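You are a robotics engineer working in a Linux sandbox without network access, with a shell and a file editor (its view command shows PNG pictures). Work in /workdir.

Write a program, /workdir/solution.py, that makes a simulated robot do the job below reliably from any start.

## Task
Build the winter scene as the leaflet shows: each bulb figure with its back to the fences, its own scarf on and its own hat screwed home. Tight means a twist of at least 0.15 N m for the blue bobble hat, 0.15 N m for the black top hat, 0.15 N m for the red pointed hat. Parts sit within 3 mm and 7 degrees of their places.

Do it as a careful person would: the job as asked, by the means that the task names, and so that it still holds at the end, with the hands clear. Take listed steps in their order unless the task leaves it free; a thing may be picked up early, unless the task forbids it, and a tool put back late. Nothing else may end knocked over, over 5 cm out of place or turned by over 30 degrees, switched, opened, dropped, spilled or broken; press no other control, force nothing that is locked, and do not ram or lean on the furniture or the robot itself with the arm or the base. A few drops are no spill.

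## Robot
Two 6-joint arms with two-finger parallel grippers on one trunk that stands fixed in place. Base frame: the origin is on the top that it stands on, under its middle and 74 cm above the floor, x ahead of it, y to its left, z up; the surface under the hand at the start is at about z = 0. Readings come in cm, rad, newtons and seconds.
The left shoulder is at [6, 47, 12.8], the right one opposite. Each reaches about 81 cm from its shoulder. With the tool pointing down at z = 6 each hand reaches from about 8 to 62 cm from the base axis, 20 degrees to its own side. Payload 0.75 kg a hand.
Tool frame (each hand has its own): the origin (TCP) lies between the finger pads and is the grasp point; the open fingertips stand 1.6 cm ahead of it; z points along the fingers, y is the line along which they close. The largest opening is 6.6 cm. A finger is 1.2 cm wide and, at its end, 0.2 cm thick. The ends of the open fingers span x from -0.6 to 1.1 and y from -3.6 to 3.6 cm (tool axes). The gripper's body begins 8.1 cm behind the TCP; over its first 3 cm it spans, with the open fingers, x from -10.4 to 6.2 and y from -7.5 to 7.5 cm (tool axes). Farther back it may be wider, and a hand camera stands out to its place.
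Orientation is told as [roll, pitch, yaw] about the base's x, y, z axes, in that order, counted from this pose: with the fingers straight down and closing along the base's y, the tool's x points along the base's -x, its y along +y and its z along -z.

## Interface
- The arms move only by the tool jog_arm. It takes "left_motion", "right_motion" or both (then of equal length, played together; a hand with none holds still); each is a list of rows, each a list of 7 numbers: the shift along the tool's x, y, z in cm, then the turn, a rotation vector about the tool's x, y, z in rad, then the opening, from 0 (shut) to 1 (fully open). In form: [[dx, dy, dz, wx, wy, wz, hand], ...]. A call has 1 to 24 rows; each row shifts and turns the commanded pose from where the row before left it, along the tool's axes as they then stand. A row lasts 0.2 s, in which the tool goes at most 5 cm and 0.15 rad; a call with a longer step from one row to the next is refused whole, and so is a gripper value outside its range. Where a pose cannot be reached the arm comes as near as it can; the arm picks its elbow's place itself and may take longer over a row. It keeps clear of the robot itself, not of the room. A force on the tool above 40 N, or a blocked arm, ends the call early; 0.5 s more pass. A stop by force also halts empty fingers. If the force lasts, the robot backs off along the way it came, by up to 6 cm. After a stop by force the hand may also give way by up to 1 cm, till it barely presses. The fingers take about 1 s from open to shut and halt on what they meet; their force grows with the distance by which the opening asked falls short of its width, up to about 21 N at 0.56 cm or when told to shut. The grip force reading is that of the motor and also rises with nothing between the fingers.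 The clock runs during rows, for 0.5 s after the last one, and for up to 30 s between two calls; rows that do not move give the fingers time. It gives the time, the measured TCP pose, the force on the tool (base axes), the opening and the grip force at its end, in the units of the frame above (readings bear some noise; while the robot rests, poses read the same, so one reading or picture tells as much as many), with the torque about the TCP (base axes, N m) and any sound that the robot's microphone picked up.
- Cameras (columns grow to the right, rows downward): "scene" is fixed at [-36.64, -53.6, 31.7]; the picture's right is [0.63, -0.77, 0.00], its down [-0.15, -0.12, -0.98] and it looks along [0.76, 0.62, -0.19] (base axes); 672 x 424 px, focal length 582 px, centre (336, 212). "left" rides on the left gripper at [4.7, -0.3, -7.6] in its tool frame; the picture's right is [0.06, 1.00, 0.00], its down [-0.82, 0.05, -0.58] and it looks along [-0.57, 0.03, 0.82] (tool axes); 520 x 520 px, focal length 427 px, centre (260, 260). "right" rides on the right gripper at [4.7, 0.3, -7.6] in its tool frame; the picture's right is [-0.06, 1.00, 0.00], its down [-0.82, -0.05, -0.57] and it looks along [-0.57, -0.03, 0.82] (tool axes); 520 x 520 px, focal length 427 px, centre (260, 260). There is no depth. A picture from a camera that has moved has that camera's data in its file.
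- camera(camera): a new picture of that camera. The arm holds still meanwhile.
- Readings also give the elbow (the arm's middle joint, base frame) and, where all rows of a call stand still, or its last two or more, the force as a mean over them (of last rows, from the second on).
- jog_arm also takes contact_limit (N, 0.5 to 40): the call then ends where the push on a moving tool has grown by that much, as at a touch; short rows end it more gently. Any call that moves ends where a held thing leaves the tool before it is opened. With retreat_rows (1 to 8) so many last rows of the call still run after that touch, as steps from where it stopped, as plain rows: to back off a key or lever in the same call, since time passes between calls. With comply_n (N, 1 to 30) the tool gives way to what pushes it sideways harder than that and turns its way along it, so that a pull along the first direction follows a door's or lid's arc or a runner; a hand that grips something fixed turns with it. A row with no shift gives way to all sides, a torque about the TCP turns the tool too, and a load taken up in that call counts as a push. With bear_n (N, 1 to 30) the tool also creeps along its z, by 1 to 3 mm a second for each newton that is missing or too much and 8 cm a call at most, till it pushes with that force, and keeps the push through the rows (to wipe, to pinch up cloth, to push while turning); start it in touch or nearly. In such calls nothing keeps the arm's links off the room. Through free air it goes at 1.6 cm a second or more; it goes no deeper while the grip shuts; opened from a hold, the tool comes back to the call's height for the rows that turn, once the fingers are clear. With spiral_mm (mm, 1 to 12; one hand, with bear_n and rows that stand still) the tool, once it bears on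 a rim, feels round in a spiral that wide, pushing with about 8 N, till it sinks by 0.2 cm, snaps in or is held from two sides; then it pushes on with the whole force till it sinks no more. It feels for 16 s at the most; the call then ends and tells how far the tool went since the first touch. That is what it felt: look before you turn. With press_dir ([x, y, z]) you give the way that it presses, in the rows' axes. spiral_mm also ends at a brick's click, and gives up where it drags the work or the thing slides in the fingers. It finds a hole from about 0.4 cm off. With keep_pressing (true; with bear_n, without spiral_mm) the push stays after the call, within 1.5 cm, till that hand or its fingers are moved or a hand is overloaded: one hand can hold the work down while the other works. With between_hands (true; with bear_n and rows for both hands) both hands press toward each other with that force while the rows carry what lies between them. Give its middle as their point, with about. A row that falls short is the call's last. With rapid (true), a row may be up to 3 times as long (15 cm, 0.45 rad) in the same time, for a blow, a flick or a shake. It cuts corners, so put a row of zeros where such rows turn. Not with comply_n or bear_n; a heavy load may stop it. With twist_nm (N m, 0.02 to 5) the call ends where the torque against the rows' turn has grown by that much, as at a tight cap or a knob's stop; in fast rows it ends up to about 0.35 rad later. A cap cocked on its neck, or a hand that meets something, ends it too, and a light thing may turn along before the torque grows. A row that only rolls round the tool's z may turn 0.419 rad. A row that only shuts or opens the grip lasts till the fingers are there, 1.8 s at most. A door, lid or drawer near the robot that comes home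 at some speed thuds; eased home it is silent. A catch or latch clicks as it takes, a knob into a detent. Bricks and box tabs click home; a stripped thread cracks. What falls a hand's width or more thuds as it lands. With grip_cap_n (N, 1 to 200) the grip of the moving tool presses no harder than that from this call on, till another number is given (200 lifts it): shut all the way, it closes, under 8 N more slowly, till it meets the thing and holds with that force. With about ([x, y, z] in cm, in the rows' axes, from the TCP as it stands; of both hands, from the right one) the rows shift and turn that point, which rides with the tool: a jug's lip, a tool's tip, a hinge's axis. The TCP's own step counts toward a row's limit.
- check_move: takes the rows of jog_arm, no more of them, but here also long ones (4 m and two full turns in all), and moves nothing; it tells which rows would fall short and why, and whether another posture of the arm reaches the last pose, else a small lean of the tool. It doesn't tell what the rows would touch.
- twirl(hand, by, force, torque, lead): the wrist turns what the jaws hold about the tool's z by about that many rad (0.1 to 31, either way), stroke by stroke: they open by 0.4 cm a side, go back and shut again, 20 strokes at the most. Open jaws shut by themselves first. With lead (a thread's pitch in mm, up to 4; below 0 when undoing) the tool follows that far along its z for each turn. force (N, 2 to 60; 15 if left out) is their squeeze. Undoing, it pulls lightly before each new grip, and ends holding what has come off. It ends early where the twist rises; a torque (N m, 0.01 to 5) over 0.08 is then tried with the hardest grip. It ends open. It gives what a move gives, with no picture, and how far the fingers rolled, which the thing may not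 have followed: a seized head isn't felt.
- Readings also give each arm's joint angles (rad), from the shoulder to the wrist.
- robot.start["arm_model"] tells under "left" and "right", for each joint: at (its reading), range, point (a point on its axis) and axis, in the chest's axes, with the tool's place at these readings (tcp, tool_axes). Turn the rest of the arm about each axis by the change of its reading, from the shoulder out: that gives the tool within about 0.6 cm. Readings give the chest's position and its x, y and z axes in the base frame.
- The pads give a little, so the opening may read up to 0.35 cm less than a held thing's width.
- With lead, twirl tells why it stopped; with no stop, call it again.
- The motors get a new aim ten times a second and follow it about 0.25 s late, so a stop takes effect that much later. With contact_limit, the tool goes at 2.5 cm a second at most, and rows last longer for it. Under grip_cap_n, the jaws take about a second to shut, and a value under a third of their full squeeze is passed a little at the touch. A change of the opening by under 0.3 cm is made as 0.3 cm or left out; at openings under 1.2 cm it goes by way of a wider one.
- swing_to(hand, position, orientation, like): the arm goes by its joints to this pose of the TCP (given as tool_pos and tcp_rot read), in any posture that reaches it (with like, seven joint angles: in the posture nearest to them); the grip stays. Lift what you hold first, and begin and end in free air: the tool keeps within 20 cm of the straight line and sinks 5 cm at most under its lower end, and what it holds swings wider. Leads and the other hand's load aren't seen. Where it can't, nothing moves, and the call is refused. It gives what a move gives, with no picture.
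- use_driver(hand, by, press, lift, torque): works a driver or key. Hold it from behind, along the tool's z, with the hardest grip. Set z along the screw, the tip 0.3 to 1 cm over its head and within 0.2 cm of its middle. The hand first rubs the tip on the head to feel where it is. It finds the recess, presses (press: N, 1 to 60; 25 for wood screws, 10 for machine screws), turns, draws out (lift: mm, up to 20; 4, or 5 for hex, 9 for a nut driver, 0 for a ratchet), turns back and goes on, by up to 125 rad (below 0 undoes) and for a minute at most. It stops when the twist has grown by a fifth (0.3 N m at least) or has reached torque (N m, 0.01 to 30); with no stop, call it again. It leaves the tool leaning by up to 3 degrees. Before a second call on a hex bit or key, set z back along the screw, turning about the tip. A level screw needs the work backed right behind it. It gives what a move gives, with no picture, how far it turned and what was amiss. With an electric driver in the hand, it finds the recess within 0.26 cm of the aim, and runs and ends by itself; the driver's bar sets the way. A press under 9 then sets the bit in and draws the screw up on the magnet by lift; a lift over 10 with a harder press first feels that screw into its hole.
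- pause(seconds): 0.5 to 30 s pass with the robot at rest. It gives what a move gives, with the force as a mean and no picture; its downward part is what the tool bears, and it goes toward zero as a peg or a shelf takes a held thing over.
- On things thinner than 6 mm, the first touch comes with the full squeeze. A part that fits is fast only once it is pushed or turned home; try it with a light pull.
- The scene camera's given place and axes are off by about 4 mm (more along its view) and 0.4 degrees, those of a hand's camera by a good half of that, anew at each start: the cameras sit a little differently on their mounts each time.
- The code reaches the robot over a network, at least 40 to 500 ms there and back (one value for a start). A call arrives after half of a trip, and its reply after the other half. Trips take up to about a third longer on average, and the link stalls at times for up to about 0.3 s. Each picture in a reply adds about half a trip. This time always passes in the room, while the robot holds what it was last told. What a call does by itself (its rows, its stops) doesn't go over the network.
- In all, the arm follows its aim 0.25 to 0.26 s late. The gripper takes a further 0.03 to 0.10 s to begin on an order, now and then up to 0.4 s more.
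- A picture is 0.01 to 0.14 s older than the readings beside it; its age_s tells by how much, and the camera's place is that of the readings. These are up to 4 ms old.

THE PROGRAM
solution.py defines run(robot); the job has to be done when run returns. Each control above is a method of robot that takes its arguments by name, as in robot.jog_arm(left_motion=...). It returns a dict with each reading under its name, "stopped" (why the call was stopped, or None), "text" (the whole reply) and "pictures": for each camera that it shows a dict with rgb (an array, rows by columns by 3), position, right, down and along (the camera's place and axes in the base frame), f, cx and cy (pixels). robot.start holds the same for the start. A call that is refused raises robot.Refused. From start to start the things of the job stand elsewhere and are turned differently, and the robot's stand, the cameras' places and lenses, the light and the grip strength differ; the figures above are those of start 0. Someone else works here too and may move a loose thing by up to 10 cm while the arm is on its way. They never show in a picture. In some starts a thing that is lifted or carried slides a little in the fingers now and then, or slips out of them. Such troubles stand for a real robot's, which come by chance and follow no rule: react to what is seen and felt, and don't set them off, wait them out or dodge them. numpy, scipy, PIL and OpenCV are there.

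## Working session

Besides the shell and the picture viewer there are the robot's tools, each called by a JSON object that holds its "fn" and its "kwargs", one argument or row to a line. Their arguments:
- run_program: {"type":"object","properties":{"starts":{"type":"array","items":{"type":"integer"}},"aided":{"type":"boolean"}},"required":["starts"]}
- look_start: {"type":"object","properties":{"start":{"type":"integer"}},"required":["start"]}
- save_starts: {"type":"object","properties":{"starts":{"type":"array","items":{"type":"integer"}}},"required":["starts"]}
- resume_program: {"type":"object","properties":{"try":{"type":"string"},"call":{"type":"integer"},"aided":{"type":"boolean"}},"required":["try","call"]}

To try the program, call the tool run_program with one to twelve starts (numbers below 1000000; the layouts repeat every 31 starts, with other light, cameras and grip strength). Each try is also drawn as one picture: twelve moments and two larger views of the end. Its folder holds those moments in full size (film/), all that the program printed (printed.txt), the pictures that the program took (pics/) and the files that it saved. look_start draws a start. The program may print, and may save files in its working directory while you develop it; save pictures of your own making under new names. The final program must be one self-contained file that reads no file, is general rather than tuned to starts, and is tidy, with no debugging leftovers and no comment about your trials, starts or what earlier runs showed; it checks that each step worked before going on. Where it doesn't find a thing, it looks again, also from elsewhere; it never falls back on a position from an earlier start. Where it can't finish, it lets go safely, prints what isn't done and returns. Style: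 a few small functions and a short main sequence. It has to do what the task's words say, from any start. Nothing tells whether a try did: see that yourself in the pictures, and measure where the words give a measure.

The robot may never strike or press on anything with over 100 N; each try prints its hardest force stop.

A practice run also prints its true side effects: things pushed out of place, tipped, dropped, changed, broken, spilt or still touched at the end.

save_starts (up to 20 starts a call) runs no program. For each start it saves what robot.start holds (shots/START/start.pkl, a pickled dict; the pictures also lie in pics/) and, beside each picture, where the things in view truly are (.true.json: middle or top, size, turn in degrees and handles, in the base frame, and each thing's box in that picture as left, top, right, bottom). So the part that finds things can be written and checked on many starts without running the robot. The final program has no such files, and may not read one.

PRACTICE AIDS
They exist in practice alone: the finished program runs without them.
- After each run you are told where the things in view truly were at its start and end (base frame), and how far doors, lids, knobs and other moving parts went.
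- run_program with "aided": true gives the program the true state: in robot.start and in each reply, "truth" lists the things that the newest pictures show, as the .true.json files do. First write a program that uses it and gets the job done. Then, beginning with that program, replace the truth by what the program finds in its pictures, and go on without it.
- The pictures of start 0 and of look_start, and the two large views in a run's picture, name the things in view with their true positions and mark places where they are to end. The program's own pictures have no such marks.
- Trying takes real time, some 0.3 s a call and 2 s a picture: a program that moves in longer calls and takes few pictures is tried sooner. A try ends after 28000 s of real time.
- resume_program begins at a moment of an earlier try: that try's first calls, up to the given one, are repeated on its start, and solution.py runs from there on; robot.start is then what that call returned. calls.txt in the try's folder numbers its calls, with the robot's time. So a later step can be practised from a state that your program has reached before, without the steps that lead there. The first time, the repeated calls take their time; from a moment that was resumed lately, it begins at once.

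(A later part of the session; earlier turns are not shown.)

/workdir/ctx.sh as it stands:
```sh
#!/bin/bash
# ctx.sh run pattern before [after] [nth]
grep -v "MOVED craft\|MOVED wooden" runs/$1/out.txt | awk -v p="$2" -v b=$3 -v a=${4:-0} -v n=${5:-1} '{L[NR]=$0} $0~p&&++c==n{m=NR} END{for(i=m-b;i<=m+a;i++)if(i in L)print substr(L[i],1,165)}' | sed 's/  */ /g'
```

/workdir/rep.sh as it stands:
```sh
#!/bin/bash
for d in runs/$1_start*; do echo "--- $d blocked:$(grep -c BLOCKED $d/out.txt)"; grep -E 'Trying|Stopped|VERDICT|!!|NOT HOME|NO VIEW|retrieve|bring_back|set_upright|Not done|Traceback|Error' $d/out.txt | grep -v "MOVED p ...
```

{"fn": "run_program", "kwargs": {
  "starts": [243,244,245,246,247,248,249,250,251,252,253,254],
  "aided": true
}}

```text
start 243: the program ran to its end; ended at 3758 s after 1666 calls; force stops 0; side effects: none; picture: runs/099_start243/film.png
truly, at the start (base frame, cm): pale blue plaque middle [25.9, 8.0, 0.9], turned 135.0 degrees; penguin bulb middle [39.4, 37.9, 6.6], turned -91.0 degrees; yellow scarf ring middle [26.0, -30.3, 2.0], turned 90.0 degrees; snowman bulb middle [39.2, 30.4, 6.6], turned -1.0 degrees; red scarf ring middle [26.0, -14.7, 2.0], turned 90.0 degrees; elf bulb middle [39.6, 45.4, 6.6], turned -91.0 degrees; purple scarf ring middle [26.0, -22.5, 2.0], turned 90.0 degrees; wooden fir tree middle [30.6, 46.1, 5.7], turned 89.0 degrees; craft stick fence middle [23.5, 44.3, 4.0], turned -91.0 degrees; wooden fir tree middle [30.2, 30.1, 5.7], turned 89.0 degrees; craft stick fence middle [23.2, 32.3, 4.0], turned -91.0 degrees; blue bobble hat middle [44.1, -26.5, 3.1], turned 2.0 degrees; black top hat middle [34.6, -23.2, 2.5], turned -137.0 degrees; red pointed hat middle [43.3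, -19.1, 2.2], turned -65.0 degrees; hat board middle [32.0, -22.5, 0.8], turned -90.0 degrees; figure board middle [32.4, 38.1, 1.2], turned -91.0 degrees
truly, at the end (base frame, cm): pale blue plaque middle [25.8, 8.1, 0.9], turned 134.0 degrees; penguin bulb middle [34.1, 3.6, 6.5], turned 132.0 degrees; yellow scarf ring middle [34.2, 3.5, 7.4], turned -84.0 degrees; snowman bulb middle [27.8, 10.0, 6.5], turned 132.0 degrees; red scarf ring middle [27.8, 10.0, 7.4], turned 43.0 degrees; elf bulb middle [21.5, 16.5, 6.5], turned 132.0 degrees; purple scarf ring middle [21.5, 16.5, 7.4], turned 24.0 degrees; wooden fir tree middle [31.7, -3.6, 5.6], turned 163.0 degrees; craft stick fence middle [25.5, 1.3, 3.9], turned -46.0 degrees; wooden fir tree middle [14.2, 14.2, 5.6], turned 64.0 degrees; craft stick fence middle [19.0, 8.0, 3.9], turned -46.0 degrees; blue bobble hat middle [34.1, 3.6, 12.4], turned 166.0 degrees; black top hat middle [27.8, 10.0, 11.8], turned -173.0 degrees; red pointed hat middle [21.5, 16.5, 13.2], turned -77.0 degrees; yellow t-shirt middle [38.2, -46.9, 3.1], its own corners (two of the hem, then the upper outer ends) [[39.3, -50.1, 0.9], [40.0, -47.5, 0.1], [46.8, -41.1, 0.1], [28.2, -49.6, 0.2]], the middle of its top edge [36.5, -42.5, 0.2], 21% lying open; figure board middle [32.3, 38.1, 1.2], turned -91.0 degrees

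start 244: the program ran to its end; ended at 2873 s after 1187 calls; force stops 0; side effects: none; picture: runs/099_start244/film.png
truly, at the start (base frame, cm): pale blue plaque middle [37.6, 7.4, 0.9], turned -88.0 degrees; penguin bulb middle [44.6, 37.7, 6.6], turned -91.0 degrees; yellow scarf ring middle [31.7, -31.0, 2.0], turned 91.0 degrees; snowman bulb middle [44.5, 30.2, 6.6], turned -1.0 degrees; red scarf ring middle [31.5, -15.4, 2.0], turned 91.0 degrees; elf bulb middle [44.7, 45.2, 6.6], turned -91.0 degrees; purple scarf ring middle [31.6, -23.2, 2.0], turned 91.0 degrees; wooden fir tree middle [35.7, 45.8, 5.7], turned 89.0 degrees; craft stick fence middle [28.7, 43.9, 4.0], turned -91.0 degrees; wooden fir tree middle [37.8, 37.8, 5.7], turned -177.0 degrees; craft stick fence middle [28.5, 31.9, 4.0], turned -91.0 degrees; blue bobble hat middle [47.7, -23.7, 3.1], turned -176.0 degrees; black top hat middle [41.1, -29.3, 2.5], turned 175.0 degrees; red pointed hat middle [17.6, -17.5, 1.4], turned -22.0 degrees; hat board middle [37.6, -23.1, 0.8], turned -89.0 degrees; figure board middle [37.6, 37.8, 1.2], turned -91.0 degrees
truly, at the end (base frame, cm): pale blue plaque middle [37.7, 7.4, 0.9], turned -88.0 degrees; penguin bulb middle [34.5, 16.3, 6.5], turned -90.0 degrees; yellow scarf ring middle [34.5, 16.3, 7.4], turned 0.0 degrees; snowman bulb middle [34.9, 7.3, 6.5], turned -90.0 degrees; red scarf ring middle [34.9, 7.3, 7.4], turned 65.0 degrees; elf bulb middle [35.2, -1.7, 6.5], turned -90.0 degrees; purple scarf ring middle [35.3, -1.7, 7.4], turned 60.0 degrees; wooden fir tree middle [42.1, -4.9, 5.6], turned -72.0 degrees; wooden fir tree middle [41.2, 20.0, 5.6], turned 110.0 degrees; craft stick fence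 middle [42.9, 2.9, 3.9], turned 93.0 degrees; blue bobble hat middle [34.5, 16.3, 12.4], turned -85.0 degrees; black top hat middle [34.9, 7.3, 11.8], turned 67.0 degrees; red pointed hat middle [35.2, -1.7, 13.2], turned -59.0 degrees; yellow t-shirt middle [43.2, -46.9, 3.1], its own corners (two of the hem, then the upper outer ends) [[44.3, -50.1, 0.9], [45.0, -47.5, 0.1], [51.8, -41.1, 0.1], [33.2, -49.6, 0.2]], the middle of its top edge [41.5, -42.5, 0.2], 21% lying open; figure board middle [37.7, 37.8, 1.2], turned -90.0 degrees; red tea towel middle [39.2, 63.5, 1.7], its own corners [[39.8, 54.3, 0.8], [22.1, 60.2, 0.9], [58.8, 64.6, 0.1], [38.8, 54.5, 0.1]], 37% lying open

start 245: the program ran to its end; ended at 2618 s after 1177 calls; force stops 0; side effects: none; picture: runs/099_start245/film.png
truly, at the start (base frame, cm): pale blue plaque middle [28.9, 0.1, 0.9], turned -171.0 degrees; penguin bulb middle [45.1, 34.6, 6.6], turned -90.0 degrees; yellow scarf ring middle [31.0, -35.3, 2.0], turned 90.0 degrees; snowman bulb middle [45.1, 27.1, 6.6], turned 0.0 degrees; red scarf ring middle [31.0, -19.7, 2.0], turned 90.0 degrees; elf bulb middle [50.2, 44.0, 6.6], turned -122.0 degrees; purple scarf ring middle [31.0, -27.5, 2.0], turned 90.0 degrees; craft stick fence middle [29.1, 40.6, 4.0], turned -90.0 degrees; wooden fir tree middle [37.1, 22.1, 4.9], turned -179.0 degrees; craft stick fence middle [29.1, 28.6, 4.0], turned -90.0 degrees; blue bobble hat middle [48.5, -21.8, 3.1], turned -168.0 degrees; black top hat middle [44.1, -28.6, 2.5], turned -29.0 degrees; red pointed hat middle [38.5, -14.1, 1.7], turned -23.0 degrees; hat board middle [37.0, -27.5, 0.8], turned -90.0 degrees; figure board middle [38.1, 34.6, 1.2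], turned -90.0 degrees; winter scene leaflet middle [63.0, 2.5, 13.3], turned -90.0 degrees
truly, at the end (base frame, cm): pale blue plaque middle [30.1, 0.0, 0.9], turned -173.0 degrees; penguin bulb middle [38.7, 3.9, 6.5], turned -175.0 degrees; yellow scarf ring middle [38.7, 3.9, 7.4], turned -119.0 degrees; snowman bulb middle [29.8, 2.8, 6.5], turned -175.0 degrees; red scarf ring middle [29.8, 2.9, 7.4], turned -85.0 degrees; elf bulb middle [20.9, 1.6, 6.5], turned -175.0 degrees; purple scarf ring middle [20.9, 1.6, 7.4], turned 162.0 degrees; wooden fir tree middle [43.1, -2.4, 5.6], turned 33.0 degrees; craft stick fence middle [26.1, -5.5, 3.9], turned 7.0 degrees; wooden fir tree middle [18.3, -5.6, 5.6], turned 75.0 degrees; craft stick fence middle [35.4, -4.4, 3.9], turned -173.0 degrees; blue bobble hat middle [38.7, 3.9, 12.4], turned 175.0 degrees; black top hat middle [29.8, 2.8, 11.8], turned 125.0 degrees; red pointed hat middle [20.9, 1.6, 13.2], turned -134.0 degrees; yellow t-shirt middle [43.2, -51.9, 3.1], its own corners (two of the hem, then the upper outer ends) [[44.3, -55.1, 0.9], [45.0, -52.5, 0.1], [51.8, -46.1, 0.1], [33.2, -54.6, 0.2]], the middle of its top edge [41.5, -47.5, 0.2], 21% lying open; figure board middle [38.0, 34.7, 1.2], turned -90.0 degrees

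start 246: the program ran to its end; ended at 2700 s after 1136 calls; force stops 0; side effects: none; picture: runs/099_start246/film.png
truly, at the start (base frame, cm): pale blue plaque middle [34.1, 9.8, 0.9], turned -21.0 degrees; penguin bulb middle [44.3, 38.7, 6.6], turned -82.0 degrees; yellow scarf ring middle [31.0, -30.3, 2.0], turned 90.0 degrees; snowman bulb middle [45.3, 31.2, 6.6], turned 8.0 degrees; red scarf ring middle [31.0, -14.7, 2.0], turned 90.0 degrees; elf bulb middle [47.4, 49.6, 6.6], turned 91.0 degrees; purple scarf ring middle [31.0, -22.5, 2.0], turned 90.0 degrees; wooden fir tree middle [37.0, 48.8, 5.7], turned 110.0 degrees; craft stick fence middle [27.6, 42.5, 4.0], turned -82.0 degrees; wooden fir tree middle [36.4, 29.5, 5.7], turned 98.0 degrees; craft stick fence middle [29.2, 30.6, 4.0], turned -82.0 degrees; blue bobble hat middle [50.9, -24.7, 2.9], turned 115.0 degrees; black top hat middle [37.2, -26.4, 2.5], turned 86.0 degrees; red pointed hat middle [39.3, -19.0, 2.2], turned -8.0 degrees; hat board middle [37.0, -22.5, 0.8], turned -90.0 degrees; figure board middle [37.3, 37.7, 1.2], turned -82.0 degrees
truly, at the end (base frame, cm): pale blue plaque middle [34.2, 9.8, 0.9], turned -21.0 degrees; penguin bulb middle [24.8, 10.5, 6.5], turned -24.0 degrees; yellow scarf ring middle [24.8, 10.5, 7.4], turned 78.0 degrees; snowman bulb middle [33.2, 7.2, 6.5], turned -24.0 degrees; red scarf ring middle [33.2, 7.2, 7.4], turned 68.0 degrees; elf bulb middle [41.6, 4.0, 6.5], turned -24.0 degrees; purple scarf ring middle [41.6, 4.0, 7.4], turned -80.0 degrees; wooden fir tree middle [24.0, 18.0, 5.6], turned 94.0 degrees; craft stick fence middle [40.4, 12.8, 3.9], turned 158.0 degrees; wooden fir tree middle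 [47.3, 9.0, 5.6], turned -136.0 degrees; craft stick fence middle [31.6, 16.1, 3.9], turned 159.0 degrees; blue bobble hat middle [24.8, 10.5, 12.4], turned 169.0 degrees; black top hat middle [33.2, 7.2, 11.8], turned -15.0 degrees; red pointed hat middle [41.6, 4.0, 13.2], turned 176.0 degrees; yellow t-shirt middle [43.2, -46.9, 3.1], its own corners (two of the hem, then the upper outer ends) [[44.3, -50.1, 0.9], [45.0, -47.5, 0.1], [51.8, -41.1, 0.1], [33.2, -49.6, 0.2]], the middle of its top edge [41.5, -42.5, 0.2], 21% lying open; figure board middle [37.4, 37.8, 1.2], turned -82.0 degrees

start 247: the program ran to its end; ended at 2510 s after 1111 calls; force stops 0; side effects: none; picture: runs/099_start247/film.png
truly, at the start (base frame, cm): pale blue plaque middle [30.1, 9.3, 0.9], turned -15.0 degrees; penguin bulb middle [39.5, 37.5, 6.6], turned -90.0 degrees; yellow scarf ring middle [26.0, -30.3, 2.0], turned 90.0 degrees; snowman bulb middle [39.4, 30.0, 6.6], turned 0.0 degrees; red scarf ring middle [26.0, -14.7, 2.0], turned 90.0 degrees; elf bulb middle [39.5, 45.0, 6.6], turned -90.0 degrees; purple scarf ring middle [26.0, -22.5, 2.0], turned 90.0 degrees; wooden fir tree middle [32.1, 37.4, 5.7], turned -143.0 degrees; craft stick fence middle [23.5, 43.6, 4.0], turned -90.0 degrees; wooden fir tree middle [21.3, 21.4, 1.7], turned 77.0 degrees; craft stick fence middle [23.3, 31.6, 4.0], turned -90.0 degrees; blue bobble hat middle [44.7, -24.1, 3.1], turned -178.0 degrees; black top hat middle [34.5, -13.5, 2.5], turned 0.0 degrees; red pointed hat middle [37.1, -20.6, 2.2], turned 2.0 degrees; hat board middle [32.0, -22.5, 0.8], turned -90.0 degrees; winter scene leaflet middle [58.0, 7.5, 13.3], turned -90.0 degrees
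truly, at the end (base frame, cm): pale blue plaque middle [30.2, 9.3, 0.9], turned -15.0 degrees; penguin bulb middle [20.8, 8.9, 6.5], turned -18.0 degrees; yellow scarf ring middle [20.8, 8.9, 7.4], turned -73.0 degrees; snowman bulb middle [29.5, 6.6, 6.5], turned -18.0 degrees; red scarf ring middle [29.4, 6.6, 7.4], turned 80.0 degrees; elf bulb middle [38.1, 4.2, 6.5], turned -18.0 degrees; purple scarf ring middle [38.1, 4.2, 7.4], turned 69.0 degrees; wooden fir tree middle [43.3, 9.8, 5.6], turned -49.0 degrees; craft stick fence middle [36.1, 12.8, 3.9], turned 165.0 degrees; craft stick fence middle [27.0, 15.3, 3.9], turned 164.0 degrees; blue bobble hat middle [20.8, 8.9, 12.4], turned 151.0 degrees; black top hat middle [29.5, 6.6, 11.8], turned -9.0 degrees; red pointed hat middle [38.1, 4.2, 13.2], turned -175.0 degrees; yellow t-shirt middle [38.2, -46.9, 3.1], its own corners (two of the hem, then the upper outer ends) [[39.3, -50.1, 0.9], [40.0, -47.5, 0.1], [46.8, -41.1, 0.1], [28.2, -49.6, 0.2]], the middle of its top edge [36.5, -42.5, 0.2], 21% lying open; figure board middle [32.3, 37.5, 1.2], turned -90.0 degrees; red tea towel middle [34.1, 63.6, 1.7], its own corners [[34.8, 54.3, 0.8], [17.1, 60.2, 0.9], [53.7, 64.6, 0.1], [33.8, 54.5, 0.1]], 37% lying open

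start 248: the program ran to its end; ended at 2493 s after 1182 calls; force stops 0; side effects: none; picture: runs/099_start248/film.png
truly, at the start (base frame, cm): pale blue plaque middle [26.8, 6.3, 0.9], turned -8.0 degrees; penguin bulb middle [44.4, 37.1, 6.6], turned -89.0 degrees; yellow scarf ring middle [31.0, -30.3, 2.0], turned 90.0 degrees; snowman bulb middle [44.5, 29.6, 6.6], turned 1.0 degrees; red scarf ring middle [31.0, -14.7, 2.0], turned 90.0 degrees; elf bulb middle [44.4, 44.6, 6.6], turned -89.0 degrees; purple scarf ring middle [31.0, -22.5, 2.0], turned 90.0 degrees; wooden fir tree middle [35.2, 49.6, 4.9], turned 1.0 degrees; craft stick fence middle [28.4, 42.9, 4.0], turned -89.0 degrees; wooden fir tree middle [35.5, 29.0, 5.7], turned 91.0 degrees; craft stick fence middle [28.5, 30.9, 4.0], turned -89.0 degrees; blue bobble hat middle [48.2, -17.1, 3.1], turned -9.0 degrees; black top hat middle [23.2, -10.2, 2.2], turned 83.0 degrees; red pointed hat middle [42.3, -12.0, 2.2], turned 80.0 degrees; hat board middle [37.0, -22.5, 0.8], turned -90.0 degrees; figure board middle [37.4, 37.0, 1.2], turned -89.0 degrees
truly, at the end (base frame, cm): pale blue plaque middle [30.0, 7.8, 0.9], turned -9.0 degrees; penguin bulb middle [20.6, 6.5, 6.5], turned -11.0 degrees; yellow scarf ring middle [20.7, 6.4, 7.4], turned 123.0 degrees; snowman bulb middle [29.5, 5.1, 6.5], turned -11.0 degrees; red scarf ring middle [29.5, 5.1, 7.4], turned 54.0 degrees; elf bulb middle [39.4, 3.4, 6.7], turned -9.0 degrees; purple scarf ring middle [39.8, 3.3, 7.6], turned -107.0 degrees; wooden fir tree middle [42.9, 9.8, 5.6], turned 88.0 degrees; craft stick fence middle [26.0, 13.5, 3.9], turned 171.0 degrees; wooden fir tree middle [18.2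, 13.7, 5.6], turned 70.0 degrees; craft stick fence middle [35.4, 12.0, 3.9], turned 172.0 degrees; blue bobble hat middle [20.6, 6.5, 12.4], turned 143.0 degrees; black top hat middle [29.5, 5.1, 11.8], turned 45.0 degrees; red pointed hat middle [40.7, 3.0, 13.2], turned -169.0 degrees; yellow t-shirt middle [43.2, -46.9, 3.1], its own corners (two of the hem, then the upper outer ends) [[44.3, -50.1, 0.9], [45.0, -47.5, 0.1], [51.8, -41.1, 0.1], [33.2, -49.6, 0.2]], the middle of its top edge [41.5, -42.5, 0.2], 21% lying open; figure board middle [37.4, 37.1, 1.2], turned -90.0 degrees

start 249: the program ran to its end; ended at 2576 s after 1137 calls; force stops 0; side effects: none; picture: runs/099_start249/film.png
truly, at the start (base frame, cm): pale blue plaque middle [24.3, 2.2, 0.9], turned 169.0 degrees; penguin bulb middle [45.2, 33.8, 6.6], turned -91.0 degrees; yellow scarf ring middle [31.5, -35.9, 2.0], turned 90.0 degrees; snowman bulb middle [45.1, 26.3, 6.6], turned -1.0 degrees; red scarf ring middle [31.6, -20.3, 2.0], turned 90.0 degrees; elf bulb middle [50.8, 44.2, 6.6], turned 68.0 degrees; purple scarf ring middle [31.6, -28.1, 2.0], turned 90.0 degrees; wooden fir tree middle [38.2, 34.9, 5.7], turned -143.0 degrees; craft stick fence middle [29.4, 40.1, 4.0], turned -91.0 degrees; wooden fir tree middle [36.0, 26.0, 5.7], turned 89.0 degrees; craft stick fence middle [29.1, 28.1, 4.0], turned -91.0 degrees; blue bobble hat middle [45.9, -27.9, 3.1], turned 4.0 degrees; black top hat middle [46.5, -36.0, 2.5], turned 86.0 degrees; red pointed hat middle [46.5, -14.9, 1.7], turned -51.0 degrees; hat board middle [37.6, -28.1, 0.8], turned -90.0 degrees; figure board middle [38.2, 33.9, 1.2], turned -91.0 degrees
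truly, at the end (base frame, cm): pale blue plaque middle [27.6, 2.9, 0.9], turned 168.0 degrees; penguin bulb middle [37.0, 3.7, 6.5], turned 166.0 degrees; yellow scarf ring middle [37.1, 3.7, 7.4], turned -100.0 degrees; snowman bulb middle [28.2, 5.6, 6.5], turned 166.0 degrees; red scarf ring middle [28.2, 5.5, 7.4], turned -103.0 degrees; elf bulb middle [19.4, 7.5, 6.5], turned 166.0 degrees; purple scarf ring middle [19.4, 7.5, 7.4], turned -58.0 degrees; wooden fir tree middle [39.0, -3.6, 5.6], turned 119.0 degrees; craft stick fence middle [31.2, -3.0, 3.9], turned -12.0 degrees; wooden fir tree middle [14.6, 1.6, 5.6], turned -119.0 degrees; craft stick fence middle [22.0, -1.0, 3.9], turned -12.0 degrees; blue bobble hat middle [37.0, 3.7, 12.4], turned -35.0 degrees; black top hat middle [28.2, 5.6, 11.8], turned 46.0 degrees; red pointed hat middle [19.4, 7.5, 13.2], turned 164.0 degrees; yellow t-shirt middle [43.2, -51.9, 3.1], its own corners (two of the hem, then the upper outer ends) [[44.3, -55.1, 0.9], [45.0, -52.5, 0.1], [51.8, -46.1, 0.1], [33.2, -54.6, 0.2]], the middle of its top edge [41.5, -47.5, 0.2], 21% lying open; figure board middle [38.2, 34.0, 1.2], turned -91.0 degrees

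start 250: the program ran to its end; ended at 2574 s after 1164 calls; force stops 0; side effects: none; picture: runs/099_start250/film.png
truly, at the start (base frame, cm): pale blue plaque middle [23.7, -2.2, 0.9], turned 13.0 degrees; penguin bulb middle [43.9, 27.5, 6.6], turned -93.0 degrees; yellow scarf ring middle [32.5, -41.5, 2.0], turned 92.0 degrees; snowman bulb middle [43.6, 20.0, 6.6], turned -3.0 degrees; red scarf ring middle [31.9, -25.9, 2.0], turned 92.0 degrees; elf bulb middle [44.2, 35.0, 6.6], turned -93.0 degrees; purple scarf ring middle [32.2, -33.7, 2.0], turned 92.0 degrees; wooden fir tree middle [35.3, 35.9, 5.7], turned 87.0 degrees; craft stick fence middle [28.2, 34.2, 4.0], turned -93.0 degrees; wooden fir tree middle [33.2, 29.5, 5.7], turned -165.0 degrees; craft stick fence middle [27.6, 22.2, 4.0], turned -93.0 degrees; blue bobble hat middle [52.6, -29.2, 2.8], turned -68.0 degrees; black top hat middle [44.8, -20.2, 2.3], turned 82.0 degrees; red pointed hat middle [38.8, -29.0, 2.2], turned -102.0 degrees; figure board middle [36.9, 27.8, 1.2], turned -93.0 degrees; hat board middle [38.2, -33.5, 0.8], turned -88.0 degrees
truly, at the end (base frame, cm): pale blue plaque middle [27.2, -3.2, 0.9], turned 13.0 degrees; penguin bulb middle [19.1, -8.1, 6.5], turned 11.0 degrees; yellow scarf ring middle [19.1, -8.1, 7.4], turned -153.0 degrees; snowman bulb middle [27.9, -6.0, 6.5], turned 11.0 degrees; red scarf ring middle [27.9, -6.0, 7.4], turned -144.0 degrees; elf bulb middle [36.6, -3.9, 6.5], turned 12.0 degrees; purple scarf ring middle [36.6, -3.9, 7.4], turned -159.0 degrees; wooden fir tree middle [14.1, -2.3, 5.6], turned 41.0 degrees; craft stick fence middle [21.5, 0.6, 3.9], turned -167.0 degrees; wooden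 fir tree middle [38.4, 3.5, 5.6], turned 100.0 degrees; craft stick fence middle [30.6, 2.7, 3.9], turned -167.0 degrees; blue bobble hat middle [19.1, -8.1, 12.4], turned 78.0 degrees; black top hat middle [27.9, -6.0, 11.8], turned -23.0 degrees; red pointed hat middle [36.6, -3.9, 13.2], turned 163.0 degrees; red tea towel middle [39.1, 53.6, 1.7], its own corners [[39.8, 44.3, 0.8], [22.1, 50.2, 0.9], [58.7, 54.6, 0.1], [38.8, 44.5, 0.1]], 37% lying open; yellow t-shirt middle [43.2, -56.9, 3.1], its own corners (two of the hem, then the upper outer ends) [[44.3, -60.1, 0.9], [45.0, -57.5, 0.1], [51.8, -51.1, 0.1], [33.2, -59.6, 0.2]], the middle of its top edge [41.5, -52.5, 0.2], 21% lying open

start 251: the program ran to its end; ended at 2366 s after 1162 calls; force stops 0; side effects: none; picture: runs/099_start251/film.png
truly, at the start (base frame, cm): pale blue plaque middle [24.1, 12.6, 0.9], turned -7.0 degrees; penguin bulb middle [44.7, 37.3, 6.6], turned -92.0 degrees; yellow scarf ring middle [31.0, -30.3, 2.0], turned 90.0 degrees; snowman bulb middle [44.4, 29.8, 6.6], turned -2.0 degrees; red scarf ring middle [31.0, -14.7, 2.0], turned 90.0 degrees; elf bulb middle [45.0, 44.8, 6.6], turned -92.0 degrees; purple scarf ring middle [31.0, -22.5, 2.0], turned 90.0 degrees; wooden fir tree middle [36.0, 45.7, 5.7], turned 88.0 degrees; craft stick fence middle [29.0, 44.0, 4.0], turned -92.0 degrees; wooden fir tree middle [32.9, 27.2, 5.7], turned -120.0 degrees; craft stick fence middle [28.4, 32.0, 4.0], turned -92.0 degrees; blue bobble hat middle [49.7, -29.8, 3.1], turned 16.0 degrees; black top hat middle [40.1, -29.9, 2.5], turned 3.0 degrees; red pointed hat middle [48.3, -14.0, 2.2], turned 66.0 degrees; figure board middle [37.7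, 37.6, 1.2], turned -92.0 degrees; hat board middle [37.0, -22.5, 0.8], turned -90.0 degrees
truly, at the end (base frame, cm): pale blue plaque middle [27.9, 14.1, 0.9], turned -26.0 degrees; penguin bulb middle [18.5, 15.4, 6.5], turned -28.0 degrees; yellow scarf ring middle [18.5, 15.4, 7.4], turned 114.0 degrees; snowman bulb middle [26.7, 11.6, 6.5], turned -28.0 degrees; red scarf ring middle [26.7, 11.6, 7.4], turned 49.0 degrees; elf bulb middle [34.8, 7.7, 6.5], turned -28.0 degrees; purple scarf ring middle [34.8, 7.7, 7.4], turned -67.0 degrees; wooden fir tree middle [18.3, 23.1, 5.6], turned 73.0 degrees; craft stick fence middle [34.2, 16.5, 3.9], turned 154.0 degrees; wooden fir tree middle [40.9, 12.2, 5.6], turned -42.0 degrees; craft stick fence middle [25.7, 20.7, 3.9], turned 155.0 degrees; blue bobble hat middle [18.5, 15.4, 12.4], turned -129.0 degrees; black top hat middle [26.7, 11.6, 11.8], turned 150.0 degrees; red pointed hat middle [34.8, 7.7, 13.2], turned 163.0 degrees; yellow t-shirt middle [43.2, -46.9, 3.1], its own corners (two of the hem, then the upper outer ends) [[44.3, -50.1, 0.9], [45.0, -47.5, 0.1], [51.8, -41.1, 0.1], [33.2, -49.6, 0.2]], the middle of its top edge [41.5, -42.5, 0.2], 21% lying open; figure board middle [37.7, 37.6, 1.2], turned -92.0 degrees

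start 252: the program ran to its end; ended at 2522 s after 1233 calls; force stops 0; side effects: none; picture: runs/099_start252/film.png
truly, at the start (base frame, cm): pale blue plaque middle [33.1, 5.4, 0.9], turned -156.0 degrees; penguin bulb middle [43.8, 34.0, 6.6], turned -89.0 degrees; yellow scarf ring middle [31.8, -36.4, 2.0], turned 90.0 degrees; snowman bulb middle [44.0, 26.5, 6.6], turned 1.0 degrees; red scarf ring middle [31.9, -20.8, 2.0], turned 90.0 degrees; elf bulb middle [59.9, 45.1, 2.6], turned -88.0 degrees; purple scarf ring middle [31.8, -28.6, 2.0], turned 90.0 degrees; wooden fir tree middle [36.4, 38.6, 5.7], turned 85.0 degrees; craft stick fence middle [27.7, 39.7, 4.0], turned -89.0 degrees; wooden fir tree middle [36.7, 30.5, 5.7], turned 24.0 degrees; craft stick fence middle [27.9, 27.7, 4.0], turned -89.0 degrees; blue bobble hat middle [44.8, -30.5, 3.1], turned -92.0 degrees; black top hat middle [40.5, -38.5, 2.5], turned 56.0 degrees; red pointed hat middle [42.4, -18.6, 2.2], turned 21.0 degrees; hat board middle [37.8, -28.6, 0.8], turned -90.0 degrees; figure board middle [36.8, 33.8, 1.2], turned -89.0 degrees
truly, at the end (base frame, cm): pale blue plaque middle [33.0, 5.7, 0.9], turned -157.0 degrees; penguin bulb middle [40.2, 11.8, 6.5], turned -159.0 degrees; yellow scarf ring middle [40.2, 11.8, 7.4], turned 100.0 degrees; snowman bulb middle [31.9, 8.2, 6.5], turned -159.0 degrees; red scarf ring middle [31.9, 8.2, 7.4], turned -81.0 degrees; elf bulb middle [23.6, 4.7, 6.5], turned -159.0 degrees; purple scarf ring middle [23.6, 4.7, 7.4], turned -30.0 degrees; wooden fir tree middle [46.0, 6.8, 5.6], turned -126.0 degrees; craft stick fence middle [39.3, 2.9, 3.9], turned 23.0 degrees; wooden fir tree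 middle [23.0, -3.0, 5.6], turned -20.0 degrees; craft stick fence middle [30.6, -0.8, 3.9], turned 23.0 degrees; blue bobble hat middle [40.2, 11.8, 12.4], turned -139.0 degrees; black top hat middle [31.9, 8.2, 11.8], turned -107.0 degrees; red pointed hat middle [23.6, 4.7, 13.2], turned -133.0 degrees; yellow t-shirt middle [43.2, -51.9, 3.1], its own corners (two of the hem, then the upper outer ends) [[44.3, -55.1, 0.9], [45.0, -52.5, 0.1], [51.8, -46.1, 0.1], [33.2, -54.6, 0.2]], the middle of its top edge [41.5, -47.5, 0.2], 21% lying open; figure board middle [36.9, 33.9, 1.2], turned -89.0 degrees

start 253: the program ran to its end; ended at 2354 s after 1134 calls; force stops 0; side effects: none; picture: runs/099_start253/film.png
truly, at the start (base frame, cm): pale blue plaque middle [31.0, 2.9, 0.9], turned -172.0 degrees; penguin bulb middle [44.0, 32.5, 6.6], turned -90.0 degrees; yellow scarf ring middle [31.0, -35.3, 2.0], turned 90.0 degrees; snowman bulb middle [48.3, 24.4, 6.6], turned -165.0 degrees; red scarf ring middle [31.0, -19.7, 2.0], turned 90.0 degrees; elf bulb middle [44.0, 40.0, 6.6], turned -90.0 degrees; purple scarf ring middle [31.0, -27.5, 2.0], turned 90.0 degrees; wooden fir tree middle [35.0, 40.5, 5.7], turned 90.0 degrees; craft stick fence middle [28.0, 38.5, 4.0], turned -90.0 degrees; wooden fir tree middle [40.2, 22.0, 5.7], turned -105.0 degrees; craft stick fence middle [28.0, 26.5, 4.0], turned -90.0 degrees; blue bobble hat middle [50.5, -16.4, 2.8], turned -88.0 degrees; black top hat middle [49.8, -31.4, 2.5], turned -116.0 degrees; red pointed hat middle [41.1, -21.1, 2.2], turned 112.0 degrees; hat board middle [37.0, -27.5, 0.8], turned -90.0 degrees; figure board middle [37.0, 32.5, 1.2], turned -90.0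 degrees
truly, at the end (base frame, cm): pale blue plaque middle [30.9, 3.0, 0.9], turned -172.0 degrees; penguin bulb middle [39.4, 7.1, 6.5], turned -174.0 degrees; yellow scarf ring middle [39.4, 7.2, 7.4], turned 84.0 degrees; snowman bulb middle [30.5, 5.8, 6.5], turned -174.0 degrees; red scarf ring middle [30.5, 5.8, 7.4], turned -65.0 degrees; elf bulb middle [21.6, 4.5, 6.5], turned -174.0 degrees; purple scarf ring middle [21.5, 4.4, 7.4], turned 159.0 degrees; wooden fir tree middle [43.8, 0.9, 5.6], turned 156.0 degrees; craft stick fence middle [27.0, -2.7, 3.9], turned 8.0 degrees; wooden fir tree middle [19.2, -2.8, 5.6], turned 28.0 degrees; craft stick fence middle [36.2, -1.2, 3.9], turned -172.0 degrees; blue bobble hat middle [39.4, 7.1, 12.4], turned 2.0 degrees; black top hat middle [30.5, 5.8, 11.8], turned -68.0 degrees; red pointed hat middle [21.6, 4.5, 13.2], turned -176.0 degrees; yellow t-shirt middle [43.2, -51.9, 3.1], its own corners (two of the hem, then the upper outer ends) [[44.3, -55.1, 0.9], [45.0, -52.5, 0.1], [51.8, -46.1, 0.1], [33.2, -54.6, 0.2]], the middle of its top edge [41.5, -47.5, 0.2], 21% lying open; figure board middle [37.0, 32.5, 1.2], turned -90.0 degrees

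start 254: the program ran to its end; ended at 2535 s after 1159 calls; force stops 0; side effects: none; picture: runs/099_start254/film.png
truly, at the start (base frame, cm): pale blue plaque middle [33.9, -2.6, 0.9], turned 18.0 degrees; penguin bulb middle [44.5, 28.4, 6.6], turned -95.0 degrees; yellow scarf ring middle [31.0, -40.3, 2.0], turned 90.0 degrees; snowman bulb middle [43.9, 20.9, 6.6], turned -5.0 degrees; red scarf ring middle [31.0, -24.7, 2.0], turned 90.0 degrees; elf bulb middle [45.2, 35.9, 6.6], turned -95.0 degrees; purple scarf ring middle [31.0, -32.5, 2.0], turned 90.0 degrees; wooden fir tree middle [37.6, 27.2, 5.7], turned 71.0 degrees; craft stick fence middle [29.1, 35.8, 4.0], turned -95.0 degrees; wooden fir tree middle [34.9, 21.2, 5.7], turned 85.0 degrees; craft stick fence middle [28.1, 23.8, 4.0], turned -95.0 degrees; blue bobble hat middle [38.3, -27.6, 3.1], turned 36.0 degrees; black top hat middle [50.8, -39.5, 2.3], turned -14.0 degrees; red pointed hat middle [50.0, -29.3, 2.0], turned 150.0 degrees; figure board middle [37.6, 29.0, 1.2], turned -95.0 degrees; hat board middle [37.0, -32.5, 0.8], turned -90.0 degrees
truly, at the end (base frame, cm): pale blue plaque middle [33.4, -4.7, 0.9], turned 16.0 degrees; penguin bulb middle [25.6, -9.9, 6.5], turned 14.0 degrees; yellow scarf ring middle [25.6, -9.9, 7.4], turned 33.0 degrees; snowman bulb middle [34.2, -7.4, 6.5], turned 14.0 degrees; red scarf ring middle [34.2, -7.4, 7.4], turned 16.0 degrees; elf bulb middle [42.9, -4.9, 6.5], turned 14.0 degrees; purple scarf ring middle [42.9, -4.9, 7.4], turned -154.0 degrees; wooden fir tree middle [20.3, -4.4, 5.6], turned 121.0 degrees; craft stick fence middle [27.5, -1.2, 3.9], turned -164.0 degrees; wooden fir tree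 middle [44.3, 2.6, 5.6], turned -2.0 degrees; craft stick fence middle [36.5, 1.3, 3.9], turned -164.0 degrees; blue bobble hat middle [25.6, -9.9, 12.4], turned 27.0 degrees; black top hat middle [34.2, -7.4, 11.8], turned -19.0 degrees; red pointed hat middle [42.9, -4.9, 13.2], turned -155.0 degrees; red tea towel middle [39.1, 53.6, 1.7], its own corners [[39.8, 44.3, 0.8], [22.1, 50.2, 0.9], [58.7, 54.6, 0.1], [38.8, 44.5, 0.1]], 37% lying open; yellow t-shirt middle [43.2, -56.9, 3.1], its own corners (two of the hem, then the upper outer ends) [[44.3, -60.1, 0.9], [45.0, -57.5, 0.1], [51.8, -51.1, 0.1], [33.2, -59.6, 0.2]], the middle of its top edge [41.5, -52.5, 0.2], 21% lying open
```

```bash
cd /workdir; ./rep.sh 099 170 8; grep -h TIGHTCHECK runs/099*/out.txt | awk '{print $NF, $(NF-3)}' | sort | uniq -c; tail -22 runs/099_start248/out.txt | cut -c1-170
```

```text
--- runs/099_start243 blocked:9
  400   !! stopped in row 1 (left hand): the held thing left the tool;  [] [(array([ 0.66,  0.71,  0.86,  0.57,  1.53, -2.08]), array([43., -5., 16.]), array([4.7, 4.4, 2
Trying again: the right arm was stopped on its way.
Trying again: the snowman has slipped out of the fingers.
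  499   !!MOVED snowman bulb [39.1, 30.5, 6.6] -1.0 0 -> [38.9, 21.0, 2.6] -1.0 105
  880   NOT HOME d[-0.08  0.19  0.31] t0.4 y-0.2 [0.7 0.3 7.4] 5.47
 2253   NOT HOME d[-0.01 -0.03  0.69] t0.4 y0.0 [  5.6 -11.    8. ] 0.72
 2356   NOT HOME d[-0.03 -0.04  0.71] t0.4 y0.3 [  5.4 -12.3   8.9] 0.72
 2394   NOT HOME d[-0.1  -0.04  0.64] t1.1 y-0.2 [  5.1 -11.7   7.8] 0.72
--- runs/099_start244 blocked:3
 2251   set_upright
 2698  VERDICT OK cpu239 real1699
--- runs/099_start245 blocked:3
  687   set_upright
 2452  VERDICT OK cpu189 real1542
--- runs/099_start246 blocked:0
 1225   !!  [' row 1 (row 1: joint 4, 5 at its end (1 is at the shoulder); short by 1.2 cm and 0.035 rad)'] [(array([-1.13, -0.47,  0.88,  3.06,  2.16, -0.1 ]), array([ 1
 2530  VERDICT OK cpu203 real1593
--- runs/099_start247 blocked:0
 2034   NO VIEW [52.21 40.97  4.08]
 2349  VERDICT OK cpu254 real1679
--- runs/099_start248 blocked:0
 1904   set_upright
 2224   NOT HOME d[-0.   -0.03  0.39] t0.7 y-0.2 [ 1.4 -1.5  3.1] 2.27
 2344  VERDICT OK cpu208 real1601
 2473  !! stopped in row 24 (left hand): the held thing left the tool;  [] [(array([0.92, 0.7 , 0.84, 0.02, 1.61, 0.59]), array([39.,  4., 13.]), array([-0.7,  2. , -1.7]
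--- runs/099_start249 blocked:0
  791   NOT HOME d[-0.11  0.07  0.85] t0.7 y-0.2 [0.4 1.  3.4] 5.63
 1938   set_upright
 1980   set_upright
 2420  VERDICT OK cpu201 real1561
--- runs/099_start250 blocked:1
 1874   set_upright
 2043   set_upright
 2198   !! stopped in row 6 (left hand): the held thing left the tool;  [] [(array([ 0.58, -0.07,  2.02, -0.01,  1.16,  0.58]), array([33., 30., 12.]), array([-1.3,  2.2,
Trying again: the right tree has slipped out of the fingers.
 2422  VERDICT OK cpu231 real1654
--- runs/099_start251 blocked:2
 1401   !!MOVED elf bulb [34.8, 7.8, 6.5] -25.0 0 -> [34.4, 6.9, 6.6] -25.0 11
 1401   !!MOVED purple scarf ring [34.7, 7.8, 7.4] -65.0 1 -> [34.3, 6.7, 7.6] -64.0 12
 1411   retrieve
 1417   !!JOIN bring_back pointed hat
 1479   !!MOVED purple scarf ring [34.3, 6.7, 7.6] -64.0 12 -> [34.5, 6.6, 10.5] -64.0 11
 1479   !!MOVED red pointed hat [33.8, 5.6, 13.9] 166.0 11 -> [34.0, 5.6, 16.8] 166.0 10
 1488   !!MOVED purple scarf ring [34.5, 6.6, 10.5] -64.0 11 -> [34.8, 7.9, 9.5] -62.0 0
 1488   !!MOVED red pointed hat [34.0, 5.6, 16.8] 166.0 10 -> [34.9, 8.0, 16.0] 169.0 1
--- runs/099_start252 blocked:3
  951   NOT HOME d[-0.1   0.03  0.61] t0.5 y0.3 [ 1.1  2.3 11.6] 5.57
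  982   NOT HOME d[-0.04  0.03  0.32] t0.9 y-0.4 [3.6 9.9 4.5] 5.56
 1011   NOT HOME d[-0.3   0.03  0.33] t0.7 y0.2 [4.4 6.4 9.6] 5.56
 2379  VERDICT OK cpu228 real1653
--- runs/099_start253 blocked:1
  836   NOT HOME d[-0.06 -0.03  1.01] t0.5 y-0.4 [ 6.7 10.4  4.7] 3.37
 1772   NOT HOME d[ 0.09 -0.11  0.46] t0.4 y-0.1 [ 0.2 -0.2  4.1] 0.73
 2219  VERDICT OK cpu203 real1533
--- runs/099_start254 blocked:3
 2384  VERDICT OK cpu219 real1649
      3 -1.0 True
     22 0.0 True
      9 1.0 True
      1 2.0 True
      1 hat') off
 2344  final left fence [-0.04  0.02 -0.  ] tilt 0 yaw 0.0
 2344  final right fence [ 0.08  0.01 -0.  ] tilt 0 yaw 1.0
 2344  final left tree [ 0.02 -0.   -0.  ] tilt 0 yaw 0.0
 2344  final right tree [ 0.03  0.01 -0.  ] tilt 0 yaw -0.0
 2344  VERDICT OK cpu208 real1601
 2352  near  [191, 192] m1.00(l0.53 s0.54 n129) Terr[0.1  0.08 0.04] tilt 0/0 | d[0.13 0.07 0.09] t0.0 y3.0
 2362  last 193 m0.68(l0.25 s0.71 n90) [-0.02  0.02 -0.01] Terr[0.08 0.1  0.03] tilt 0/0
 2372  stroke left lead [ 0.    0.25 -0.61] sag 0.10 moved [ 0.01  0.01 -0.01] bend 1.53 False
 2376  turned 0.02 of 0.42 -> 12.7 left True ['! w3.35 tq0.09', '! w3.49 tq-0.03']
 2393  near  [194, 195] m0.90(l0.46 s0.52 n126) Terr[0.04 0.09 0.06] tilt 0/0 | d[0.11 0.01 0.11] t0.0 y1.1
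 2393  TIGHTCHECK bobble hat left True further deg -1.0
 2403  near  [196, 197] m1.11(l0.39 s0.76 n144) Terr[ 0.05  0.04 -0.02] tilt 0/0 | d[-0.1  -0.04 -0.  ] t0.0 y-1.9
 2407  last 198 m0.50(l0.32 s0.53 n50) [0.01 0.04 0.  ] Terr[ 0.06  0.09 -0.01] tilt 0/0
 2416  stroke left lead [ 0.21  0.3  -0.73] sag 0.10 moved [ 0.04 -0.05 -0.02] bend 1.27 False
 2420  turned 0.03 of 0.42 -> 12.7 left True ['! w3.49 tq-0.03', '! w3.49 tq-0.08']
 2435  near  [199, 200] m0.79(l0.31 s0.61 n118) Terr[0.06 0.09 0.04] tilt 0/0 | d[-0.06 -0.07  0.05] t0.0 y-0.3
 2435  TIGHTCHECK top hat left True further deg 0.0
 2444  near  [201, 202] m1.19(l0.46 s0.73 n177) Terr[ 0.    0.03 -0.19] tilt 0/0 | d[ 0.04  0.04 -0.15] t0.0 y0.0
 2455  last 203 m0.78(l0.26 s0.83 n94) [0.02 0.04 0.01] Terr[ 0.02  0.07 -0.19] tilt 0/0
 2473  !! stopped in row 24 (left hand): the held thing left the tool;  [] [(array([0.92, 0.7 , 0.84, 0.02, 1.61, 0.59]), array([39.,  4., 13.]), array([-0.7,  2. , -1.7]
 2473  stroke left lead [0.22 0.23 0.  ] sag 0.61 moved [-0.04 -0.    0.06] bend 0.84 False
 2477  TIGHTCHECK failed pointed hat Trouble('the fingers have slipped off the pointed hat')
```

```bash
cd /workdir && ./ctx.sh 099_start251 "MOVED elf bulb" 30 40 | cut -c1-170 | head -90; grep -E "VERDICT|Trying" runs/099_start{243,251}/out.txt
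```

```text
 1159 roll 0.28 room 5.0
 1168 == top hat 2 cpu142 real993 mem417 call576
 1173 near [118, 119] m0.89(l0.42 s0.61 n116) Terr[ 0.01 0.01 -0.01] tilt 0/0 | d[ 0.01 -0.07 0.02] t0.4 y-1.9
 1183 last 120 m0.36(l0.22 s0.47 n45) [-0. -0.01 -0. ] Terr[ 0.08 0.04 -0.03] tilt 0/0
 1199 stroke left lead [ 0.03 0.29 -0.58] sag 0.27 moved [ 0.03 -0.05 -0.1 ] bend 1.62 True
 1215 stroke left lead [ 0.06 0.2 -0.47] sag 0.27 moved [ 0.16 0.03 -0.1 ] bend 1.62 True
 1223 edge 2 [ 0.08 -0.24 -0.21] 0.8 -> [ 0.02 0.07 -0.19] 0.5 lead [-0.07 -0.07 -0.05]
 1234 stroke left lead [ 0.03 -0.04 -0.06] sag 0.27 moved [ 0. -0.04 0.04] bend 1.62 True
 1249 stroke left lead [ 0.03 0.09 -0.28] sag 0.27 moved [-0.11 0.07 -0.02] bend 1.62 True
 1266 stroke left lead [ 0.1 0.06 -0.41] sag 0.27 moved [-0.06 0.05 -0.01] bend 1.62 True
 1274 edge 2 [-0.12 0.24 0.33] 0.4 -> [-0.01 0.06 0.16] 0.3 lead [ 0.2 0.46 -0.91]
 1282 stroke left lead [ 0.18 0.39 -0.85] sag 0.27 moved [-0.01 0.07 -0.11] bend 1.63 True
 1294 stroke left lead [ 0.08 0.19 -0.83] sag 0.27 moved [ 0.06 -0.06 0.02] bend 1.63 False
 1298 turned 0.82 of 1.92 -> 12.3 left True [' w3.33 tq0.13', '! w3.33 tq-0.06']
 1309 stroke left lead [-0.01 -0.04 -0. ] sag 0.00 moved [-0.05 -0.09 0.01] bend 1.63 False
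 1314 turned 0.42 of 0.42 -> 12.7 left True ['! w3.33 tq-0.06', '! w3.33 tq0.08']
 1318 == top hat 3 cpu143 real1059 mem417 call644
 1328 near [121, 122] m1.04(l0.38 s0.72 n138) Terr[ 0.06 -0.01 0.02] tilt 3/0 | d[ 0.02 -0. 0.07] t2.4 y1.9
 1328 == pointed hat 1 cpu144 real1064 mem417 call649
 1337 near [123, 124] m1.24(l0.43 s0.81 n244) Terr[0.21 0.28 0.07] tilt 110/111 
 1337 plan right p90 @[0. 0. 1.8] in
 1344 last 125 m0.91(l0.28 s0.79 n118) [ 0.06 -0.01 0.01] Terr[0.27 0.27 0.08] tilt 110/111
 1350 grasp right 3.36 [ 0.07 0. -0.01]
 1372 base s0.62 n88 d[-0.07 0.09 0.01] t0.1 y0.0
 1372 load [127, 128, 129] s0.60 n160 d[-0.08 0.07 0.02] t9.6 y-0.1 Tmm[-0. 0.2 1.6] tilt 10/10
 1379 lineup 7s d[-0.02 -0.04 0.14] t0.7 y-0.0
 1382 sinktrace True hat bend 1.64 -0.01,0.01,-0.21 -0.02,0.00,-0.45 -0.03,0.01,-0.85
 1390 home d[-0.12 -0.12 0.09] t1.2 y0.0 [-5.3 -7. 6.5] 3.33
 1390 roll -0.28 room 3.0
 1399 == pointed hat 2 cpu149 real1097 mem417 call692
 1401 !!MOVED elf bulb [34.8, 7.8, 6.5] -25.0 0 -> [34.4, 6.9, 6.6] -25.0 11
 1401 !!MOVED purple scarf ring [34.7, 7.8, 7.4] -65.0 1 -> [34.3, 6.7, 7.6] -64.0 12
 1408 near [130, 131] m0.75(l0.47 s0.42 n101) Terr[0.32 0.14 0.05] tilt 8/11 
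 1411 retrieve
 1417 near [133, 134] m0.86(l0.14 s0.72 n161) Terr[ 0.04 0.08 -0.06] tilt 10/11 yaw0 | d[-0.03 0.06 0.19] t9.7 y0.3
 1417 find elf [133, 134] m0.79(l0.11 s0.68 n152) Terr[ 0.02 0.07 -0.01] tilt 12/11 yaw-60
 1417 !!JOIN bring_back pointed hat
 1417 == elf 3 cpu153 real1109 mem417 call703
 1430 near [135, 136] m0.83(l0.18 s0.65 n264) Terr[-0.12 -0.4 2.31] tilt 12/11 yaw117 | d[0.17 0.23 0.26] t11.6 y117.1
 1436 near [135, 136, 137] m0.80(l0.21 s0.59 n377) Terr[-0.13 -0.41 2.33] tilt 11/11 yaw112 | d[0.16 0.12 0.26] t10.9 y112.1
 1443 near [135, 136, 137, 138] m0.81(l0.22 s0.59 n520) Terr[-0.11 -0.4 2.31] tilt 10/11 yaw111 | d[0.1 0.08 0.23] t10.5 y110.6
 1450 near [135, 136, 137, 138, 139] m0.83(l0.25 s0.58 n645) face Terr[-0.16 -0.35 2.31] tilt 11/11 yaw-3 | d[0.02 0.16 0.24] t10.9 y-2.8
 1456 plan left p10 @[-0. -0. 11.8] in
 1466 last 141 m0.43(l0.02 s0.66 n94) [-0.02 -0.1 0.02] Terr[-0.17 -0.45 2.33] tilt 11/11 yaw-3
 1472 grasp left 3.36 [ 0. 0.24 -0.02]
 1479 !!MOVED purple scarf ring [34.3, 6.7, 7.6] -64.0 12 -> [34.5, 6.6, 10.5] -64.0 11
 1479 !!MOVED red pointed hat [33.8, 5.6, 13.9] 166.0 11 -> [34.0, 5.6, 16.8] 166.0 10
 1488 !!MOVED purple scarf ring [34.5, 6.6, 10.5] -64.0 11 -> [34.8, 7.9, 9.5] -62.0 0
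 1488 !!MOVED red pointed hat [34.0, 5.6, 16.8] 166.0 10 -> [34.9, 8.0, 16.0] 169.0 1
 1494 base s0.93 n115 d[-0.01 0.04 0.01] t0.0 y-0.1
 1494 load [143, 144, 145] s0.63 n394 d[-0.12 -0.11 0.01] t1.0 y2.9 Tmm[ 0.2 0.6 24. ] tilt 1/1 yaw1
 1507 lineup 13s d[-0.02 0. -0.07] t0.4 y0.1
 1511 sinktrace True elf bend 1.29 -0.04,0.01,-0.17 0.03,0.00,-0.31 0.10,0.02,-0.36 0.08,0.02,-0.59
 1518 home d[ 0.18 -0.33 0.02] t0.8 y0.4 [ 2.5 -2.5 12.4] 3.36
 1518 roll 0.28 room 5.0
 1528 == elf 4 cpu164 real1171 mem417 call756
 1532 !!MOVED purple scarf ring [34.8, 7.9, 9.5] -62.0 0 -> [34.8, 7.6, 7.4] -65.0 1
 1532 !!MOVED red pointed hat [34.9, 8.0, 15.9] 169.0 1 -> [34.8, 7.7, 13.9] 165.0 0
 1536 near [146, 147] m0.85(l0.22 s0.63 n260) Terr[0.05 0.03 2.26] tilt 0/0 yaw-12 | d[ 0.08 -0.07 -0.07] t0.0 y-13.2
 1544 near [146, 147, 148] m0.88(l0.23 s0.64 n407) Terr[0.06 0.02 2.25] tilt 0/0 yaw-1 | d[ 0.09 -0.06 -0.08] t0.0 y-1.8
 1549 near [146, 147, 148, 149] m0.92(l0.27 s0.64 n547) face Terr[0.04 0.03 2.28] tilt 0/0 yaw1 | d[ 0.07 -0.06 -0.04] t0.0 y0.1
 1549 == purple scarf 3 cpu169 real1182 mem417 call766
 1559 near [150, 151] m0.82(l0.17 s0.79 n123) Terr[-0.01 0.06 -0.09] tilt 0/1 | d[ 0.06 -0.15 -0.09] t0.0 y-1.8
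 1559 == pointed hat 3 cpu169 real1186 mem417 call770
 1567 near [152, 153] m1.23(l0.48 s0.75 n186) Terr[ 0.06 0.02 -0.1 ] tilt 0/0 | d[ 0.1 -0.06 -0.07] t0.0 y3.4
 1578 last 154 m0.73(l0.25 s0.79 n91) [ 0.07 -0.12 0.02] Terr[ 0.06 0. -0.01] tilt 0/0
 1594 stroke left lead [ 0.15 0.19 -0.42] sag 0.29 moved [ 0.24 0.23 -0.06] bend 1.21 True
 1603 edge 4 [ 0.07 -0.25 -0.26] 0.9 -> [ 0. 0.14 -0.08] 0.4 lead [-0.24 -0.03 0.41]
 1612 stroke left lead [-0.22 -0.05 0.01] sag 0.30 moved [-0.29 -0.11 -0.1 ] bend 1.23 True
 1630 stroke left lead [ 0.04 -0.04 -0.05] sag 0.29 moved [0.15 0.04 0.04] bend 1.23 True
 1647 stroke left lead [-0.01 -0.03 -0.24] sag 0.29 moved [-0.16 -0.07 0. ] bend 1.23 True
runs/099_start243/out.txt:Trying again: the right arm was stopped on its way.
runs/099_start243/out.txt:Trying again: the snowman has slipped out of the fingers.
runs/099_start243/out.txt:Trying again: the left fence does not go into its place.
runs/099_start243/out.txt:Trying again: the left arm does not bring the left fence over its place.
runs/099_start243/out.txt:Trying again: the left arm does not bring the left fence over its place.
runs/099_start243/out.txt: 3598  VERDICT OK cpu304 real2096
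runs/099_start251/out.txt: 2232  VERDICT OK cpu236 real1588
```

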